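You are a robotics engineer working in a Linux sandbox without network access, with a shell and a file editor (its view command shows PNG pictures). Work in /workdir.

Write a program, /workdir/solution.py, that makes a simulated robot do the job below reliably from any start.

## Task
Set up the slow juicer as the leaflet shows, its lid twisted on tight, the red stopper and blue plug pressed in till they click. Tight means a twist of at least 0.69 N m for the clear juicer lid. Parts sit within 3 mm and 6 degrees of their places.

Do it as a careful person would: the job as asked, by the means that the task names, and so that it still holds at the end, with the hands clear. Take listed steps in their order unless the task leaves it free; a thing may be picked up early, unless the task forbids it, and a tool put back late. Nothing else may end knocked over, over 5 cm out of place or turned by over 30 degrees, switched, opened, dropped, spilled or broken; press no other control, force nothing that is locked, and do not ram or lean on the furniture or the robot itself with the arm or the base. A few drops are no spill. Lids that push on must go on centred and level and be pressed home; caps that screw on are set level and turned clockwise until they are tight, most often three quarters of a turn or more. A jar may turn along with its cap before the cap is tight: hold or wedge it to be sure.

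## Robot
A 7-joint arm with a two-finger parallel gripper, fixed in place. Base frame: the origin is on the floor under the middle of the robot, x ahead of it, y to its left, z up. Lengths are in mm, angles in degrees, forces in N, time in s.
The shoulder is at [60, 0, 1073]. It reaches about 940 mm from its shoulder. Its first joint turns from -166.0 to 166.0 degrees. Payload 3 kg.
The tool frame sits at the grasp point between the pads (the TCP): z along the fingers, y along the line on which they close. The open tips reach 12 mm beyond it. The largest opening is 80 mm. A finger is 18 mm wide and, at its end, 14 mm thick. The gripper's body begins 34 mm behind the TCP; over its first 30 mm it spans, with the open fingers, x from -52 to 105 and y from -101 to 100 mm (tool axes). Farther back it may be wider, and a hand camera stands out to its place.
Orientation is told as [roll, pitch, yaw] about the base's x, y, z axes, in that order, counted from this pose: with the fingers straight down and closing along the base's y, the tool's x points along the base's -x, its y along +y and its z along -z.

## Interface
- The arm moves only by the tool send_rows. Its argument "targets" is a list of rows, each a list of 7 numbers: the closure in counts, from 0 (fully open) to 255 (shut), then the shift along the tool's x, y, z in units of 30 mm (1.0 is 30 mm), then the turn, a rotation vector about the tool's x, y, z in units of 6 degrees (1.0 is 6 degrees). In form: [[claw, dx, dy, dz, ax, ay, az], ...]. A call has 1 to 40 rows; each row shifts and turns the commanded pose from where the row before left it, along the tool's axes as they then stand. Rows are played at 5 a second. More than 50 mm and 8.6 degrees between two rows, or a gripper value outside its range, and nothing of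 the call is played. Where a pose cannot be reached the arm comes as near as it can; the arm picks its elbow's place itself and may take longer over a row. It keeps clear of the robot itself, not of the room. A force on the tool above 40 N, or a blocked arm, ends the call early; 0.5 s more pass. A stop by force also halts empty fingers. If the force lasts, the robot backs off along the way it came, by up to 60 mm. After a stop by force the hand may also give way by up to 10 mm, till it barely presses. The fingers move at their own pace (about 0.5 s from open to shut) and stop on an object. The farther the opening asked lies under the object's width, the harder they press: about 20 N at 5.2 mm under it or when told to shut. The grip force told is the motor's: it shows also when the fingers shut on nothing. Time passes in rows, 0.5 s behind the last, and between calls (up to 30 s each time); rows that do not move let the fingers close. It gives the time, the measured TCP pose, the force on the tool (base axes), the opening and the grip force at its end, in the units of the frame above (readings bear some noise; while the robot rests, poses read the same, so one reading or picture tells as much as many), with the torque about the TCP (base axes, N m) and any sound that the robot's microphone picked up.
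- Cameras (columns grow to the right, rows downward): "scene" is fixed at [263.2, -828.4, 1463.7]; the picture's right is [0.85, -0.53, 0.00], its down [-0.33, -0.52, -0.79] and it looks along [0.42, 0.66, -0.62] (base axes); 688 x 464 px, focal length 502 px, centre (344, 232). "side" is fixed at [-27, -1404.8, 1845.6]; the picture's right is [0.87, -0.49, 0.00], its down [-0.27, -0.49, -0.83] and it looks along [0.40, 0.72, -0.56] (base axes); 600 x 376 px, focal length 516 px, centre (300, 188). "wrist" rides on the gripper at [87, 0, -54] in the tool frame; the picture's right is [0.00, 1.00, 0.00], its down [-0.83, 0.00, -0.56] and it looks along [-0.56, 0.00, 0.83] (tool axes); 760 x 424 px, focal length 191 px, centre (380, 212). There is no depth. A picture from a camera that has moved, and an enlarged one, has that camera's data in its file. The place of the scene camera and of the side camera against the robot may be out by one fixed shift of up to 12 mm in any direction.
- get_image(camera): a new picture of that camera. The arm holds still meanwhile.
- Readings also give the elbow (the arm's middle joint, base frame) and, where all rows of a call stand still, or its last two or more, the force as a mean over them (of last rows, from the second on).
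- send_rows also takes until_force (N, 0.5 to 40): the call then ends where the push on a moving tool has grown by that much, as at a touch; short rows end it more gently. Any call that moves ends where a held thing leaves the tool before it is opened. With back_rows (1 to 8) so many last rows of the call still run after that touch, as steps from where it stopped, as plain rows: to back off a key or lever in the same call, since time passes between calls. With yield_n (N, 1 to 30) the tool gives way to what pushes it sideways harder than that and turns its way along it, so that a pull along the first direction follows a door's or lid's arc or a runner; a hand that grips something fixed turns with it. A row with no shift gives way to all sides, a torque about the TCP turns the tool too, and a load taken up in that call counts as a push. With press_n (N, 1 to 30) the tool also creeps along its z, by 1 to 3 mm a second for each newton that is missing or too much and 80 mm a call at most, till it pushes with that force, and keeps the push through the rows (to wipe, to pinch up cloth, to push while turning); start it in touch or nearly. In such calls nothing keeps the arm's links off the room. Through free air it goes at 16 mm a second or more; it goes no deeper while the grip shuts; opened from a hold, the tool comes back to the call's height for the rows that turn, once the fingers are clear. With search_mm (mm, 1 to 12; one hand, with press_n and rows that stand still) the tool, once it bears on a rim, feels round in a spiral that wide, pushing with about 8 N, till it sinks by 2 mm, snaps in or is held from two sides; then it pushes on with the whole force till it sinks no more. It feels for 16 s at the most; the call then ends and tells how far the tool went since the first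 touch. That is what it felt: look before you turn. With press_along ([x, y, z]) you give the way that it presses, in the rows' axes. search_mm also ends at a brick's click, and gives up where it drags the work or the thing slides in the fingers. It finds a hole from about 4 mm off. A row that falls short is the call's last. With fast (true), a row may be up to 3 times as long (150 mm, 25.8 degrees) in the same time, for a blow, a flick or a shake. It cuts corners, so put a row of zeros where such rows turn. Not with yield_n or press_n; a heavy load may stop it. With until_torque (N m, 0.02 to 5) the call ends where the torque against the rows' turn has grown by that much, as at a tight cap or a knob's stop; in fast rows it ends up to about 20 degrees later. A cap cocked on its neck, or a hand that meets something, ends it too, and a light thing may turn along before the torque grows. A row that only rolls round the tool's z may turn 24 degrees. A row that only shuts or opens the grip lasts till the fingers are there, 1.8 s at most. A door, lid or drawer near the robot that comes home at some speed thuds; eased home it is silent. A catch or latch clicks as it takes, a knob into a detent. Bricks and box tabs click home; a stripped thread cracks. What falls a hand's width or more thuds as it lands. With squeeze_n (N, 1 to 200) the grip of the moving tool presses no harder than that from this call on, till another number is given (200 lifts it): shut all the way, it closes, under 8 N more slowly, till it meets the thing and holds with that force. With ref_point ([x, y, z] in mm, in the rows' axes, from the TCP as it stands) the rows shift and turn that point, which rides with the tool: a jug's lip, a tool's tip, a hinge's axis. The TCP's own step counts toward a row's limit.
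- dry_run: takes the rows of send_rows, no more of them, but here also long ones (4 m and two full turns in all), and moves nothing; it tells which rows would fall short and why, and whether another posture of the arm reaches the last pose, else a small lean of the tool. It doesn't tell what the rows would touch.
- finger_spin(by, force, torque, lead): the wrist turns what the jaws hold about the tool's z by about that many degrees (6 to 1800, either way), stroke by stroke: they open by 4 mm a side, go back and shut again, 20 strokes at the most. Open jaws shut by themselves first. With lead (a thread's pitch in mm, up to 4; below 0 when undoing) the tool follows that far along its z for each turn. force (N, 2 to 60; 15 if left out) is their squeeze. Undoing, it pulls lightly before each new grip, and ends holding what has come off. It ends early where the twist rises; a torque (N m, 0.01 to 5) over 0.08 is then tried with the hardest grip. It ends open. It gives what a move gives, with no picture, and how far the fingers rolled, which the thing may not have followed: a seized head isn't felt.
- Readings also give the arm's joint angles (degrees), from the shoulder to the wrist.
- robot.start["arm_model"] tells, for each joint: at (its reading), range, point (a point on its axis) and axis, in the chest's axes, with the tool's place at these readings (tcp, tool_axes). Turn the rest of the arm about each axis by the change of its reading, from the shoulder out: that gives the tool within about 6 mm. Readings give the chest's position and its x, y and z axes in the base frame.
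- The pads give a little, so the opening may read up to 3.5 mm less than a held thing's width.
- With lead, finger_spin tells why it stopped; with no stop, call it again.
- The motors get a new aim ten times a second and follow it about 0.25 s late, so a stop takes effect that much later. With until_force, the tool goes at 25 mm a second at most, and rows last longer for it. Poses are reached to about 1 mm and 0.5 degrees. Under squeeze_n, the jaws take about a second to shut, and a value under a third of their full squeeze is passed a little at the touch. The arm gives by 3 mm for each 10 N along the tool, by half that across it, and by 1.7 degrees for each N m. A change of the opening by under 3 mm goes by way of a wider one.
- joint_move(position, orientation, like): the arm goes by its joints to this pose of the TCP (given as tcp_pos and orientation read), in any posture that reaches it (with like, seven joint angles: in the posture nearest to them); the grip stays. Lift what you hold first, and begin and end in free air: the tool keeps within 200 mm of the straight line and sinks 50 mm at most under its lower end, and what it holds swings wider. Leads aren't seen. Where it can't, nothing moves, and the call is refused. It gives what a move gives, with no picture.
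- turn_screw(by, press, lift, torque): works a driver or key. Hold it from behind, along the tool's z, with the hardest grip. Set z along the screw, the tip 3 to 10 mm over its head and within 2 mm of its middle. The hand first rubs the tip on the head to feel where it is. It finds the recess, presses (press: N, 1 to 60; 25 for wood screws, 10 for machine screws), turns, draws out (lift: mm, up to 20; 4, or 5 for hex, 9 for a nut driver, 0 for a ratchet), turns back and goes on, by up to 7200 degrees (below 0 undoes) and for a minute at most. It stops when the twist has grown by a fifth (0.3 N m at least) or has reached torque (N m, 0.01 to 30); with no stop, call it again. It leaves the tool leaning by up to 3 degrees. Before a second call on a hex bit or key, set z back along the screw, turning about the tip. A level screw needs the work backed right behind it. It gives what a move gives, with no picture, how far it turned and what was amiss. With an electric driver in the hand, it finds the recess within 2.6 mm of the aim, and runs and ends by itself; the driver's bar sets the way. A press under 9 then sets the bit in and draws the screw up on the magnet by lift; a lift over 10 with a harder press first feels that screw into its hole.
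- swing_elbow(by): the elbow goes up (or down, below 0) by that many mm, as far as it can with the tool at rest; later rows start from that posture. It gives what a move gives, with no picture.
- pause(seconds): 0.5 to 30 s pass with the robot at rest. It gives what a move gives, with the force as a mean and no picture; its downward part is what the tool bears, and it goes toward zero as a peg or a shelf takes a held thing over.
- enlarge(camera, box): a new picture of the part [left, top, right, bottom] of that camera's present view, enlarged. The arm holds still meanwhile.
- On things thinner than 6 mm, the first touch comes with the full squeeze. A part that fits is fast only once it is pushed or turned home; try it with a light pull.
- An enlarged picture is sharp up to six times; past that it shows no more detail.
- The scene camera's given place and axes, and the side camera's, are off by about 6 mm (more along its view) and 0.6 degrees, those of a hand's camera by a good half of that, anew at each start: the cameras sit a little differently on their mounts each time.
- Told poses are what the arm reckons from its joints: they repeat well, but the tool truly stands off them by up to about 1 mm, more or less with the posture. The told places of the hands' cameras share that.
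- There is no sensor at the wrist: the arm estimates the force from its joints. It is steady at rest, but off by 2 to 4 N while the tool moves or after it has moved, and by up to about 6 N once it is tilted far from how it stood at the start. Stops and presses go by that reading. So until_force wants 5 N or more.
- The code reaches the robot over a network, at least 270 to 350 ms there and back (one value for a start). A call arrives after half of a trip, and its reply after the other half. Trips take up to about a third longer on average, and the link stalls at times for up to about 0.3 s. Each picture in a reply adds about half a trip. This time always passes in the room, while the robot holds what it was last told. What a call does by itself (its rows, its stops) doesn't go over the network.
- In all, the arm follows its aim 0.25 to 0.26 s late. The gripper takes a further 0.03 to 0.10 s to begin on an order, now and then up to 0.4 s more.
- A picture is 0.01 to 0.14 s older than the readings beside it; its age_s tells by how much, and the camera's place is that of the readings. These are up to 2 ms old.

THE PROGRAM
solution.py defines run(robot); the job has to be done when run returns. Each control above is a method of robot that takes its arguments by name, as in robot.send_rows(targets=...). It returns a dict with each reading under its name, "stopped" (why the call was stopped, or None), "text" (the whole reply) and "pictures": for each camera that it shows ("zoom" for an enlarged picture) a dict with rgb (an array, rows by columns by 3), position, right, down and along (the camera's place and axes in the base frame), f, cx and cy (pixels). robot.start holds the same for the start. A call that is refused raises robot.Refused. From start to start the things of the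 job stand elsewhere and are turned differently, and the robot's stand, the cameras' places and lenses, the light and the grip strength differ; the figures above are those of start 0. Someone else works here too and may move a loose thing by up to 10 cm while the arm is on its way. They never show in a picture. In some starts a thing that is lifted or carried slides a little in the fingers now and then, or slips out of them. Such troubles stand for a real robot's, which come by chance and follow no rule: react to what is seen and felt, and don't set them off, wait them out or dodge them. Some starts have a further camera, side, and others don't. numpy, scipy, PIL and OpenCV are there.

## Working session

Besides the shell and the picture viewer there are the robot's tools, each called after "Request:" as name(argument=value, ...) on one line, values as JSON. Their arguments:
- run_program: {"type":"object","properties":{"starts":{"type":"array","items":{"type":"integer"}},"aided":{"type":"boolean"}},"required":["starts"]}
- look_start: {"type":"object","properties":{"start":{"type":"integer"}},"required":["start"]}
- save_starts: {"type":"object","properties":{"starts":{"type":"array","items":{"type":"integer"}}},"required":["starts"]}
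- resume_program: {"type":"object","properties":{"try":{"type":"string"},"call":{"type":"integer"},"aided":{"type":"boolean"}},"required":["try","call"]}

Start 0 reads:
t: 0.0
tcp_pos: [457.6, 56.1, 1142.5]
orientation: [0.0, 0.0, 0.0]
ft_force: [0.0, 0.0, 0.0]
torque: [0.0, 0.0, 0.0]
grip_width: 79.9
gripper_force: 0.1
joint angles: [6.2, -28.2, 1.6, 136.3, 0.8, 71.9, 7.3]
elbow: [-16.9, -6.0, 1390.1]
chest position: [0.2, 0.1, 1072.9]
chest axes: [[1.0, 0.0, 0.0], [0.0, 1.0, 0.0], [0.0, 0.0, 1.0]]
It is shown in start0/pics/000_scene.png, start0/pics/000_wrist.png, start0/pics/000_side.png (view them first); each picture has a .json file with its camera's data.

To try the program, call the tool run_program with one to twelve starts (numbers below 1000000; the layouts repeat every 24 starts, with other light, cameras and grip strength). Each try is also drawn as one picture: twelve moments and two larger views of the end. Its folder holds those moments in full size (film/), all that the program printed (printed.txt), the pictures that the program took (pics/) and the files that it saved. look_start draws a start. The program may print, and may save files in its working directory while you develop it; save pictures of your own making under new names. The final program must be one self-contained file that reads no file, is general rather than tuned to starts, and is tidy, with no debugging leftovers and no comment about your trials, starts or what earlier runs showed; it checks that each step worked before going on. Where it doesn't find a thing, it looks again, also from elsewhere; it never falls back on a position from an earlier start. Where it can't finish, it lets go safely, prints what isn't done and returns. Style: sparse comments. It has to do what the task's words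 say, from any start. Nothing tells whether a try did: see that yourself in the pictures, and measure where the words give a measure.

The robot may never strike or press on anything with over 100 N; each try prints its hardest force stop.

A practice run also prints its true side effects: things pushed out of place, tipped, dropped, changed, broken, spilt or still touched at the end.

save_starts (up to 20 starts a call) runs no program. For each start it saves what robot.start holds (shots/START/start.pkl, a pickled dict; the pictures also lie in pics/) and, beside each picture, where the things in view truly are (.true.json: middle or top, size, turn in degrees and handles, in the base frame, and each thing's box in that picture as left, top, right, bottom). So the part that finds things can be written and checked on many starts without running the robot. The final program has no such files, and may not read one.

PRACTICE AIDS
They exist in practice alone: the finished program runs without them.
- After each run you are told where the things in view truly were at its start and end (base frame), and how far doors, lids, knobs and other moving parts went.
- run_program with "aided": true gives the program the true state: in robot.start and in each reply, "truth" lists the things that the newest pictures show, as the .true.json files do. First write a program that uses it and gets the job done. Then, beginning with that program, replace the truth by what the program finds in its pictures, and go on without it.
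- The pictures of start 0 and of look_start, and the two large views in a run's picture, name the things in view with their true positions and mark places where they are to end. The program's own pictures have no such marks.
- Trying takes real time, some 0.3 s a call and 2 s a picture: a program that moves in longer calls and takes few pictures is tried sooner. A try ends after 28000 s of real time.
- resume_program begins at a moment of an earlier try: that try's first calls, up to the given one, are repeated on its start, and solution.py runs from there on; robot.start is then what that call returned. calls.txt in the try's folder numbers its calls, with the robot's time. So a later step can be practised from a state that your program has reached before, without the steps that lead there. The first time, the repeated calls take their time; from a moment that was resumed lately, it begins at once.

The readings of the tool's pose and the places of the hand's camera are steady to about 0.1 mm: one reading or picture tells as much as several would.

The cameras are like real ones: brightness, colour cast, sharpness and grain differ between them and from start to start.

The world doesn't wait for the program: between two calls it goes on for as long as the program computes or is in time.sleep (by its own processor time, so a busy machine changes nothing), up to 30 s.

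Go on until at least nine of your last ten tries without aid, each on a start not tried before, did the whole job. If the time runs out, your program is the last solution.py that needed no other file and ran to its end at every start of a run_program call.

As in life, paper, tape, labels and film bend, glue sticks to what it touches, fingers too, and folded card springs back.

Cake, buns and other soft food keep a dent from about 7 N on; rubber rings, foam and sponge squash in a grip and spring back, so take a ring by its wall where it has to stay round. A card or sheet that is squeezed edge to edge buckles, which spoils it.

```bash
cd /workdir; ls -laR . | head -50; cat start0/pics/*.json; nproc; free -g; python3 -c "import cv2, scipy, numpy; print(cv2.__version__, scipy.__version__, numpy.__version__)"; pip list 2>/dev/null
```

```text
.:
total 16
drwxr-xr-x  4 agent agent 4096 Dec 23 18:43 .
drwxr-xr-x 22 root  root  4096 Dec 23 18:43 ..
drwxr-xr-x  2 agent agent 4096 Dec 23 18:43 pics
drwxr-xr-x  3 agent agent 4096 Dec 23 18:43 start0

./pics:
total 8
drwxr-xr-x 2 agent agent 4096 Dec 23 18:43 .
drwxr-xr-x 4 agent agent 4096 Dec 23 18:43 ..

./start0:
total 12
drwxr-xr-x 3 agent agent 4096 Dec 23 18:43 .
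drwxr-xr-x 4 agent agent 4096 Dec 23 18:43 ..
drwxr-xr-x 2 agent agent 4096 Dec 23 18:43 pics

./start0/pics:
total 1384
drwxr-xr-x 2 agent agent   4096 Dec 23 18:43 .
drwxr-xr-x 3 agent agent   4096 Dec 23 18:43 ..
-rw-r--r-- 1 agent agent    196 Jan  1  1970 000_scene.json
-rw-r--r-- 1 agent agent 533213 Jan  1  1970 000_scene.png
-rw-r--r-- 1 agent agent    194 Jan  1  1970 000_side.json
-rw-r--r-- 1 agent agent 340561 Jan  1  1970 000_side.png
-rw-r--r-- 1 agent agent    193 Jan  1  1970 000_wrist.json
-rw-r--r-- 1 agent agent 513432 Jan  1  1970 000_wrist.png
{"position": [263.2, -828.4, 1463.7], "right": [0.8458, -0.5335, 0.0], "down": [-0.3302, -0.5235, -0.7854], "along": [0.419, 0.6643, -0.6189], "f": 501.6, "cx": 344.0, "cy": 232.0, "age_s": 0.083}{"position": [-27.0, -1404.8, 1845.6], "right": [0.8722, -0.4891, 0.0], "down": [-0.2747, -0.49, -0.8273], "along": [0.4046, 0.7216, -0.5617], "f": 516.5, "cx": 300.0, "cy": 188.0, "age_s": 0.1}{"position": [370.9, 54.3, 1195.9], "right": [-0.0008, 1.0, -0.0001], "down": [0.8272, 0.0008, 0.5619], "along": [0.5619, 0.0004, -0.8272], "f": 190.9, "cx": 380.0, "cy": 212.0, "age_s": 0.098}2
               total        used        free      shared  buff/cache   available
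Mem:               3           0           3           0           0           3
Swap:              0           0           0
4.12.0 1.16.1 2.3.5
```

View /workdir/start0/pics/000_scene.png

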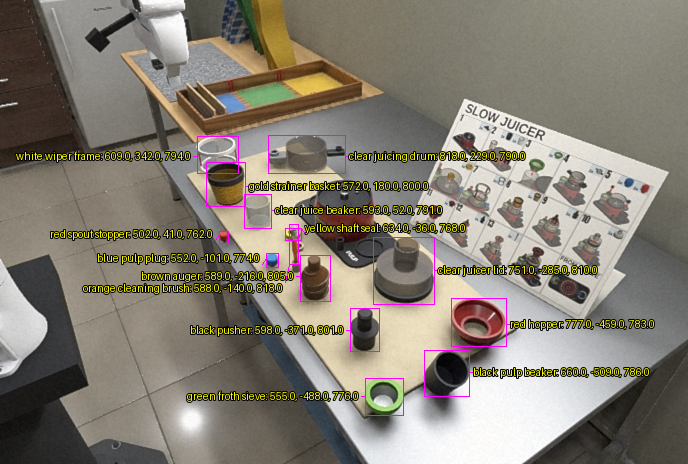

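View /workdir/start0/pics/000_wrist.png

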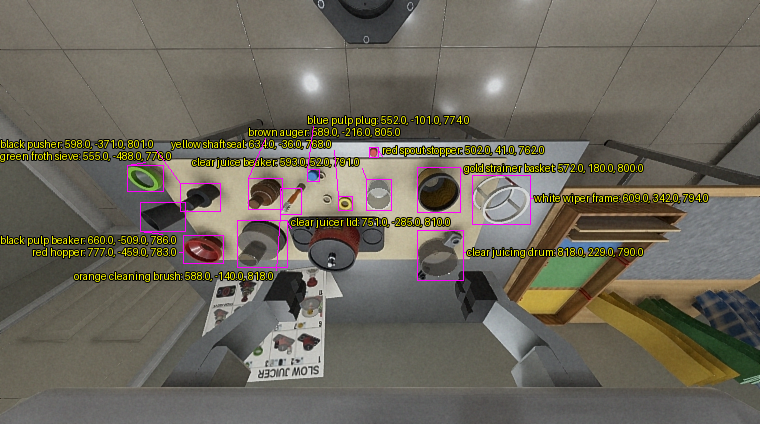

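View /workdir/start0/pics/000_side.png

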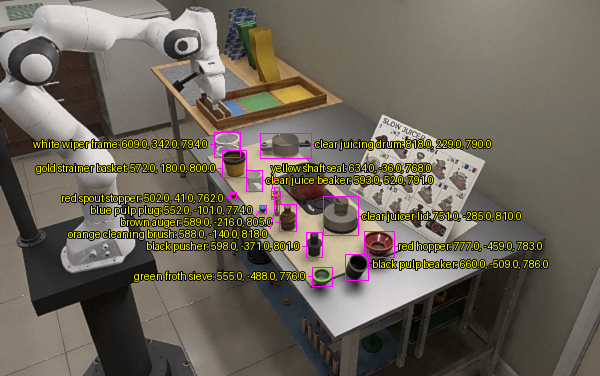

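Request:
save_starts(starts=[0,1,2,3,4,5,6,7,8,9,10,11,12,13,14,15,16,17,18,19])

```text
shots/0: start.pkl, pics/000_scene.true.json, pics/000_wrist.true.json, pics/000_side.true.json
shots/1: start.pkl, pics/000_scene.true.json, pics/000_wrist.true.json, pics/000_side.true.json
shots/2: start.pkl, pics/000_scene.true.json, pics/000_wrist.true.json, pics/000_side.true.json
shots/3: start.pkl, pics/000_scene.true.json, pics/000_wrist.true.json, pics/000_side.true.json
shots/4: start.pkl, pics/000_scene.true.json, pics/000_wrist.true.json, pics/000_side.true.json
shots/5: start.pkl, pics/000_scene.true.json, pics/000_wrist.true.json, pics/000_side.true.json
shots/6: start.pkl, pics/000_scene.true.json, pics/000_wrist.true.json, pics/000_side.true.json
shots/7: start.pkl, pics/000_scene.true.json, pics/000_wrist.true.json, pics/000_side.true.json
shots/8: start.pkl, pics/000_scene.true.json, pics/000_wrist.true.json, pics/000_side.true.json
shots/9: start.pkl, pics/000_scene.true.json, pics/000_wrist.true.json, pics/000_side.true.json
shots/10: start.pkl, pics/000_scene.true.json, pics/000_wrist.true.json, pics/000_side.true.json
shots/11: start.pkl, pics/000_scene.true.json, pics/000_wrist.true.json, pics/000_side.true.json
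shots/12: start.pkl, pics/000_scene.true.json, pics/000_wrist.true.json, pics/000_side.true.json
shots/13: start.pkl, pics/000_scene.true.json, pics/000_wrist.true.json, pics/000_side.true.json
shots/14: start.pkl, pics/000_scene.true.json, pics/000_wrist.true.json, pics/000_side.true.json
shots/15: start.pkl, pics/000_scene.true.json, pics/000_wrist.true.json, pics/000_side.true.json
shots/16: start.pkl, pics/000_scene.true.json, pics/000_wrist.true.json, pics/000_side.true.json
shots/17: start.pkl, pics/000_scene.true.json, pics/000_wrist.true.json, pics/000_side.true.json
shots/18: start.pkl, pics/000_scene.true.json, pics/000_wrist.true.json, pics/000_side.true.json
shots/19: start.pkl, pics/000_scene.true.json, pics/000_wrist.true.json, pics/000_side.true.json
```

```bash
cd /workdir; cat > solution.py <<'E'
def run(robot):
    print({k:(v if k!='pictures' else list(v)) for k,v in robot.start.items()})
    print([m for m in dir(robot) if not m.startswith('_')])
    r=robot.enlarge(camera='scene',box=[420,90,680,320])
    print(r['text'])
    for b in ([430,100,550,190],[510,120,670,220],[420,150,540,250],[490,190,650,310],[290,170,400,280],[260,120,360,190],[190,120,290,230],[210,210,340,310],[340,230,450,360],[360,290,520,420]):
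        robot.enlarge(camera='scene',box=b)
E
```

```text
(no output)
```

Request:
run_program(starts=[0], aided=true)

```text
start 0: the program ran to its end; ended at 6 s after 11 calls; force stops 0; side effects: none; picture: runs/002_start0/film.png
truly, at the start (base frame, mm): clear juice beaker middle [593.0, 52.0, 791.0], turned -90.0 degrees; black pulp beaker middle [660.0, -509.0, 786.0], turned 139.0 degrees; green froth sieve middle [555.0, -488.0, 776.0], turned 4.0 degrees; clear juicing drum middle [818.0, 229.0, 790.0], turned 156.0 degrees; yellow shaft seal middle [634.0, -36.0, 768.0], turned 158.0 degrees; white wiper frame middle [609.0, 342.0, 794.0], turned -111.0 degrees; gold strainer basket middle [572.0, 180.0, 800.0], turned 136.0 degrees; brown auger middle [589.0, -216.0, 805.0], turned -163.0 degrees; red hopper middle [777.0, -459.0, 783.0], turned -60.0 degrees; black pusher middle [598.0, -371.0, 801.0], turned 12.0 degrees; orange cleaning brush middle [588.0, -140.0, 818.0], turned -90.0 degrees; clear juicer lid middle [751.0, -285.0, 810.0], turned -4.0 degrees; red spout stopper middle [502.0, 41.0, 762.0], turned 159.0 degrees; blue pulp plug middle [552.0, -101.0, 774.0], turned 124.0 degrees
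truly, at the end (base frame, mm): clear juice beaker middle [593.0, 52.0, 791.0], turned -90.0 degrees; black pulp beaker middle [660.0, -509.0, 786.0], turned 139.0 degrees; green froth sieve middle [555.0, -488.0, 776.0], turned 4.0 degrees; clear juicing drum middle [818.0, 229.0, 790.0], turned 156.0 degrees; yellow shaft seal middle [634.0, -36.0, 768.0], turned 158.0 degrees; white wiper frame middle [609.0, 342.0, 794.0], turned -111.0 degrees; gold strainer basket middle [572.0, 180.0, 800.0], turned 136.0 degrees; brown auger middle [589.0, -216.0, 805.0], turned -163.0 degrees; red hopper middle [777.0, -459.0, 783.0], turned -60.0 degrees; black pusher middle [598.0, -371.0, 801.0], turned 12.0 degrees; orange cleaning brush middle [588.0, -140.0, 818.0], turned -90.0 degrees; clear juicer lid middle [751.0, -285.0, 810.0], turned -4.0 degrees; red spout stopper middle [502.0, 41.0, 762.0], turned 159.0 degrees; blue pulp plug middle [552.0, -101.0, 774.0], turned 124.0 degrees
': [59.0, 59.0, 28.0], 'yaw': 4.0, 'tilt': 0, 'foot_top_z': [762.0, 790.0]}, {'name': 'clear juicing drum', 'centre': [818.0, 229.0, 790.0], 'size': [206.0, 110.0, 56.0], 'yaw': 156.0, 'tilt': 0, 'foot_top_z': [762.0, 818.0]}, {'name': 'yellow shaft seal', 'centre': [634.0, -36.0, 768.0], 'size': [34.0, 34.0, 12.0], 'yaw': 158.0, 'tilt': 0, 'foot_top_z': [762.0, 774.0]}, {'name': 'white wiper frame', 'centre': [609.0, 342.0, 794.0], 'size': [100.0, 100.0, 64.0], 'yaw': -111.0, 'tilt': 0, 'foot_top_z': [762.0, 826.0]}, {'name': 'gold strainer basket', 'centre': [572.0, 180.0, 800.0], 'size': [87.0, 87.0, 76.0], 'yaw': 136.0, 'tilt': 0, 'foot_top_z': [762.0, 838.0]}, {'name': 'brown auger', 'centre': [589.0, -216.0, 805.0], 'size': [54.0, 54.0, 86.0], 'yaw': -163.0, 'tilt': 0, 'foot_top_z':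 [762.0, 848.0]}, {'name': 'red hopper', 'centre': [777.0, -459.0, 783.0], 'size': [92.0, 92.0, 42.0], 'yaw': -60.0, 'tilt': 0, 'foot_top_z': [762.0, 804.0]}, {'name': 'black pusher', 'centre': [598.0, -371.0, 801.0], 'size': [50.0, 50.0, 78.0], 'yaw': 12.0, 'tilt': 0, 'foot_top_z': [762.0, 840.0]}, {'name': 'orange cleaning brush', 'centre': [588.0, -140.0, 818.0], 'size': [14.0, 14.0, 113.0], 'yaw': -90.0, 'tilt': 0, 'foot_top_z': [762.0, 875.0]}, {'name': 'clear juicer lid', 'centre': [751.0, -285.0, 810.0], 'size': [119.0, 119.0, 96.0], 'yaw': -4.0, 'tilt': 0, 'foot_top_z': [762.0, 858.0]}, {'name': 'red spout stopper', 'centre': [502.0, 41.0, 762.0], 'size': [18.0, 18.0, 24.0], 'yaw': 159.0, 'tilt': 0, 'foot_top_z': [750.0, 774.0]}, {'name': 'blue pulp plug', 'centre': [552.0, -101.0, 774.0], 'size': [24.0, 24.0, 24.0], 'yaw': 124.0, 'tilt': 4, 'foot_top_z': [761.0, 788.0]}], 'pictures': ['scene', 'wrist', 'side'], 'arm_model': {'at': [6.18, -28.21, 1.58, 136.33, 0.79, 71.91, 7.3], 'range': [[-164.0, 164.0], [-99.0, 99.0], [-164.0, 164.0], [6.0, 174.0], [-164.0, 164.0], [-33.0, 179.0], [-209.0, 119.0]], 'point': [[60.0, 0.0, 0.0], [60.0, 0.0, 0.0], [-88.5, -16.1, 278.5], [-16.5, -6.0, 317.4], [370.8, 44.9, 276.4], [370.8, 44.9, 276.4], [458.0, 56.2, 169.3]], 'axis': [[0.0, 0.0, 1.0], [-0.1076, 0.9942, 0.0], [-0.47, -0.0509, 0.8812], [-0.1317, 0.9912, -0.013], [0.9426, 0.1212, -0.3111], [-0.1275, 0.9918, 0.0], [-0.0006, 0.0, -1.0]], 'slides': [False, False, False, False, False, False, False], 'tcp': [457.9, 56.2, 69.3], 'tool_axes': [[-1.0, -0.0004, 0.0006], [-0.0004, 1.0, 0.0], [-0.0006, 0.0, -1.0]]}}
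['Refused', 'start']
2.02 times; it has an f, cx and cy of its own
```

```bash
cd /workdir; ls runs/002_start0 runs/002_start0/pics; cat runs/002_start0/calls.txt; head -c 2500 runs/002_start0/printed.txt; echo; cat shots/0/pics/000_scene.true.json; ls shots/*/pics | head -30
```

```text
runs/002_start0:
calls.txt
film
film.png
pics
printed.txt
solution.py

runs/002_start0/pics:
000_scene.json
000_scene.png
000_side.json
000_side.png
000_wrist.json
000_wrist.png
001_zoom.json
001_zoom.png
002_zoom.json
002_zoom.png
003_zoom.json
003_zoom.png
004_zoom.json
004_zoom.png
005_zoom.json
005_zoom.png
006_zoom.json
006_zoom.png
007_zoom.json
007_zoom.png
008_zoom.json
008_zoom.png
009_zoom.json
009_zoom.png
010_zoom.json
010_zoom.png
011_zoom.json
011_zoom.png
1 0.2 s enlarge
2 0.7 s enlarge
3 1.2 s enlarge
4 1.8 s enlarge
5 2.4 s enlarge
6 2.9 s enlarge
7 3.4 s enlarge
8 4.0 s enlarge
9 4.5 s enlarge
10 5.0 s enlarge
11 5.5 s enlarge
{'stopped': None, 'text': 't: 0.0\ntcp_pos: [457.6, 56.1, 1142.5]\norientation: [0.0, 0.0, 0.0]\nft_force: [0.0, 0.0, 0.0]\ntorque: [0.0, 0.0, 0.0]\ngrip_width: 79.9\ngripper_force: 0.1\njoint angles: [6.2, -28.2, 1.6, 136.3, 0.8, 71.9, 7.3]\nelbow: [-16.9, -6.0, 1390.1]\nchest position: [0.2, 0.1, 1072.9]\nchest axes: [[1.0, 0.0, 0.0], [0.0, 1.0, 0.0], [0.0, 0.0, 1.0]]', 't': 0.0, 'tcp_pos': [457.6, 56.1, 1142.5], 'orientation': [0.0, 0.0, 0.0], 'ft_force': [0.0, 0.0, 0.0], 'torque': [0.0, 0.0, 0.0], 'grip_width': 79.9, 'gripper_force': 0.1, 'joint angles': [6.2, -28.2, 1.6, 136.3, 0.8, 71.9, 7.3], 'elbow': [-16.9, -6.0, 1390.1], 'chest position': [0.2, 0.1, 1072.9], 'chest axes': [[1.0, 0.0, 0.0], [0.0, 1.0, 0.0], [0.0, 0.0, 1.0]], 'truth': [{'name': 'clear juice beaker', 'centre': [593.0, 52.0, 791.0], 'size': [58.0, 58.0, 58.0], 'yaw': -90.0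, 'tilt': 0, 'foot_top_z': [762.0, 820.0]}, {'name': 'black pulp beaker', 'centre': [660.0, -509.0, 786.0], 'size': [58.0, 58.0, 58.0], 'yaw': 139.0, 'tilt': 21, 'foot_top_z': [744.0, 828.0]}, {'name': 'green froth sieve', 'centre': [555.0, -488.0, 776.0], 'size': [59.0, 59.0, 28.0], 'yaw': 4.0, 'tilt': 0, 'foot_top_z': [762.0, 790.0]}, {'name': 'clear juicing drum', 'centre': [818.0, 229.0, 790.0], 'size': [206.0, 110.0, 56.0], 'yaw': 156.0, 'tilt': 0, 'foot_top_z': [762.0, 818.0]}, {'name': 'yellow shaft seal', 'centre': [634.0, -36.0, 768.0], 'size': [34.0, 34.0, 12.0], 'yaw': 158.0, 'tilt': 0, 'foot_top_z': [762.0, 774.0]}, {'name': 'white wiper frame', 'centre': [609.0, 342.0, 794.0], 'size': [100.0, 100.0, 64.0], 'yaw': -111.0, 'tilt': 0, 'foot_top_z': [762.0, 826.0]}, {'name': 'gold strainer basket', 'centre': [572.0, 180.0, 800.0], 'size': [87.0, 87.0, 76.0], 'yaw': 136.0, 'tilt': 0, 'foot_top_z': [762.0, 838.0]}, {'name': 'brown auger', 'centre': [589.0, -216.0, 805.0], 'size': [54.0, 54.0, 86.0], 'yaw': -163.0, 'tilt': 0, 'foot_top_z': [762.0, 848.0]}, {'name': 'red hopper', 'centre': [777.0, -459.0, 783.0], 'size': [92.0, 92.0, 42.0], 'yaw': -60.0, 'tilt': 0, 'foot_top_z': [762.0, 804.0]}, {'name': 'black pusher', 'centre': [598.0, -371.0, 801.0], 'size': [50.0, 50.0, 78.0], 'yaw': 12.0, 'tilt': 0, 'foot_top_z': [762.0, 840.0]}, {'name': 'orange cleaning brush', 'centre': [588.0, -140.0, 818.0], 'size': [14.0, 14.0, 113.0], 'yaw': -90.0, 'tilt': 0, 'foot_top_z': [762.0, 875.0]}, {'name': 'clear juicer lid', 'centre': [751.0, -285.0, 810.0], 'size': [119.0, 119.0, 96.0], 'yaw': -4.0, 'tilt': 0, 'foot_top_z
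{"time_s": 0.0, "things": [{"name": "clear juice beaker", "centre": [593.0, 52.0, 791.0], "size": [58.0, 58.0, 58.0], "yaw": -90.0, "tilt": 0, "foot_top_z": [762.0, 820.0], "box": [244, 194, 271, 228]}, {"name": "black pulp beaker", "centre": [660.0, -509.0, 786.0], "size": [58.0, 58.0, 58.0], "yaw": 139.0, "tilt": 21, "foot_top_z": [744.0, 828.0], "box": [424, 350, 469, 396]}, {"name": "green froth sieve", "centre": [555.0, -488.0, 776.0], "size": [59.0, 59.0, 28.0], "yaw": 4.0, "tilt": 0, "foot_top_z": [762.0, 790.0], "box": [365, 378, 403, 415]}, {"name": "clear juicing drum", "centre": [818.0, 229.0, 790.0], "size": [206.0, 110.0, 56.0], "yaw": 156.0, "tilt": 0, "foot_top_z": [762.0, 818.0], "box": [268, 135, 345, 173]}, {"name": "yellow shaft seal", "centre": [634.0, -36.0, 768.0], "size": [34.0, 34.0, 12.0], "yaw": 158.0, "tilt": 0, "foot_top_z": [762.0, 774.0], "box": [285, 228, 301, 240]}, {"name": "white wiper frame", "centre": [609.0, 342.0, 794.0], "size": [100.0, 100.0, 64.0], "yaw": -111.0, "tilt": 0, "foot_top_z": [762.0, 826.0], "box": [197, 136, 238, 173]}, {"name": "gold strainer basket", "centre": [572.0, 180.0, 800.0], "size": [87.0, 87.0, 76.0], "yaw": 136.0, "tilt": 0, "foot_top_z": [762.0, 838.0], "box": [206, 162, 245, 206]}, {"name": "brown auger", "centre": [589.0, -216.0, 805.0], "size": [54.0, 54.0, 86.0], "yaw": -163.0, "tilt": 0, "foot_top_z": [762.0, 848.0], "box": [300, 255, 330, 301]}, {"name": "red hopper", "centre": [777.0, -459.0, 783.0], "size": [92.0, 92.0, 42.0], "yaw": -60.0, "tilt": 0, "foot_top_z": [762.0, 804.0], "box": [451, 298, 506, 346]}, {"name": "black pusher", "centre": [598.0, -371.0, 801.0], "size": [50.0, 50.0, 78.0], "yaw": 12.0, "tilt": 0, "foot_top_z": [762.0, 840.0], "box": [350, 308, 379, 351]}, {"name": "orange cleaning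 brush", "centre": [588.0, -140.0, 818.0], "size": [14.0, 14.0, 113.0], "yaw": -90.0, "tilt": 0, "foot_top_z": [762.0, 875.0], "box": [289, 224, 298, 264]}, {"name": "clear juicer lid", "centre": [751.0, -285.0, 810.0], "size": [119.0, 119.0, 96.0], "yaw": -4.0, "tilt": 0, "foot_top_z": [762.0, 858.0], "box": [373, 237, 434, 304]}, {"name": "red spout stopper", "centre": [502.0, 41.0, 762.0], "size": [18.0, 18.0, 24.0], "yaw": 159.0, "tilt": 0, "foot_top_z": [750.0, 774.0], "box": [219, 231, 228, 243]}, {"name": "blue pulp plug", "centre": [552.0, -101.0, 774.0], "size": [24.0, 24.0, 24.0], "yaw": 124.0, "tilt": 4, "foot_top_z": [761.0, 788.0], "box": [266, 253, 278, 267]}]}shots/0/pics:
000_scene.json
000_scene.png
000_scene.true.json
000_side.json
000_side.png
000_side.true.json
000_wrist.json
000_wrist.png
000_wrist.true.json

shots/1/pics:
000_scene.json
000_scene.png
000_scene.true.json
000_side.json
000_side.png
000_side.true.json
000_wrist.json
000_wrist.png
000_wrist.true.json

shots/10/pics:
000_scene.json
000_scene.png
000_scene.true.json
000_side.json
000_side.png
000_side.true.json
000_wrist.json
```

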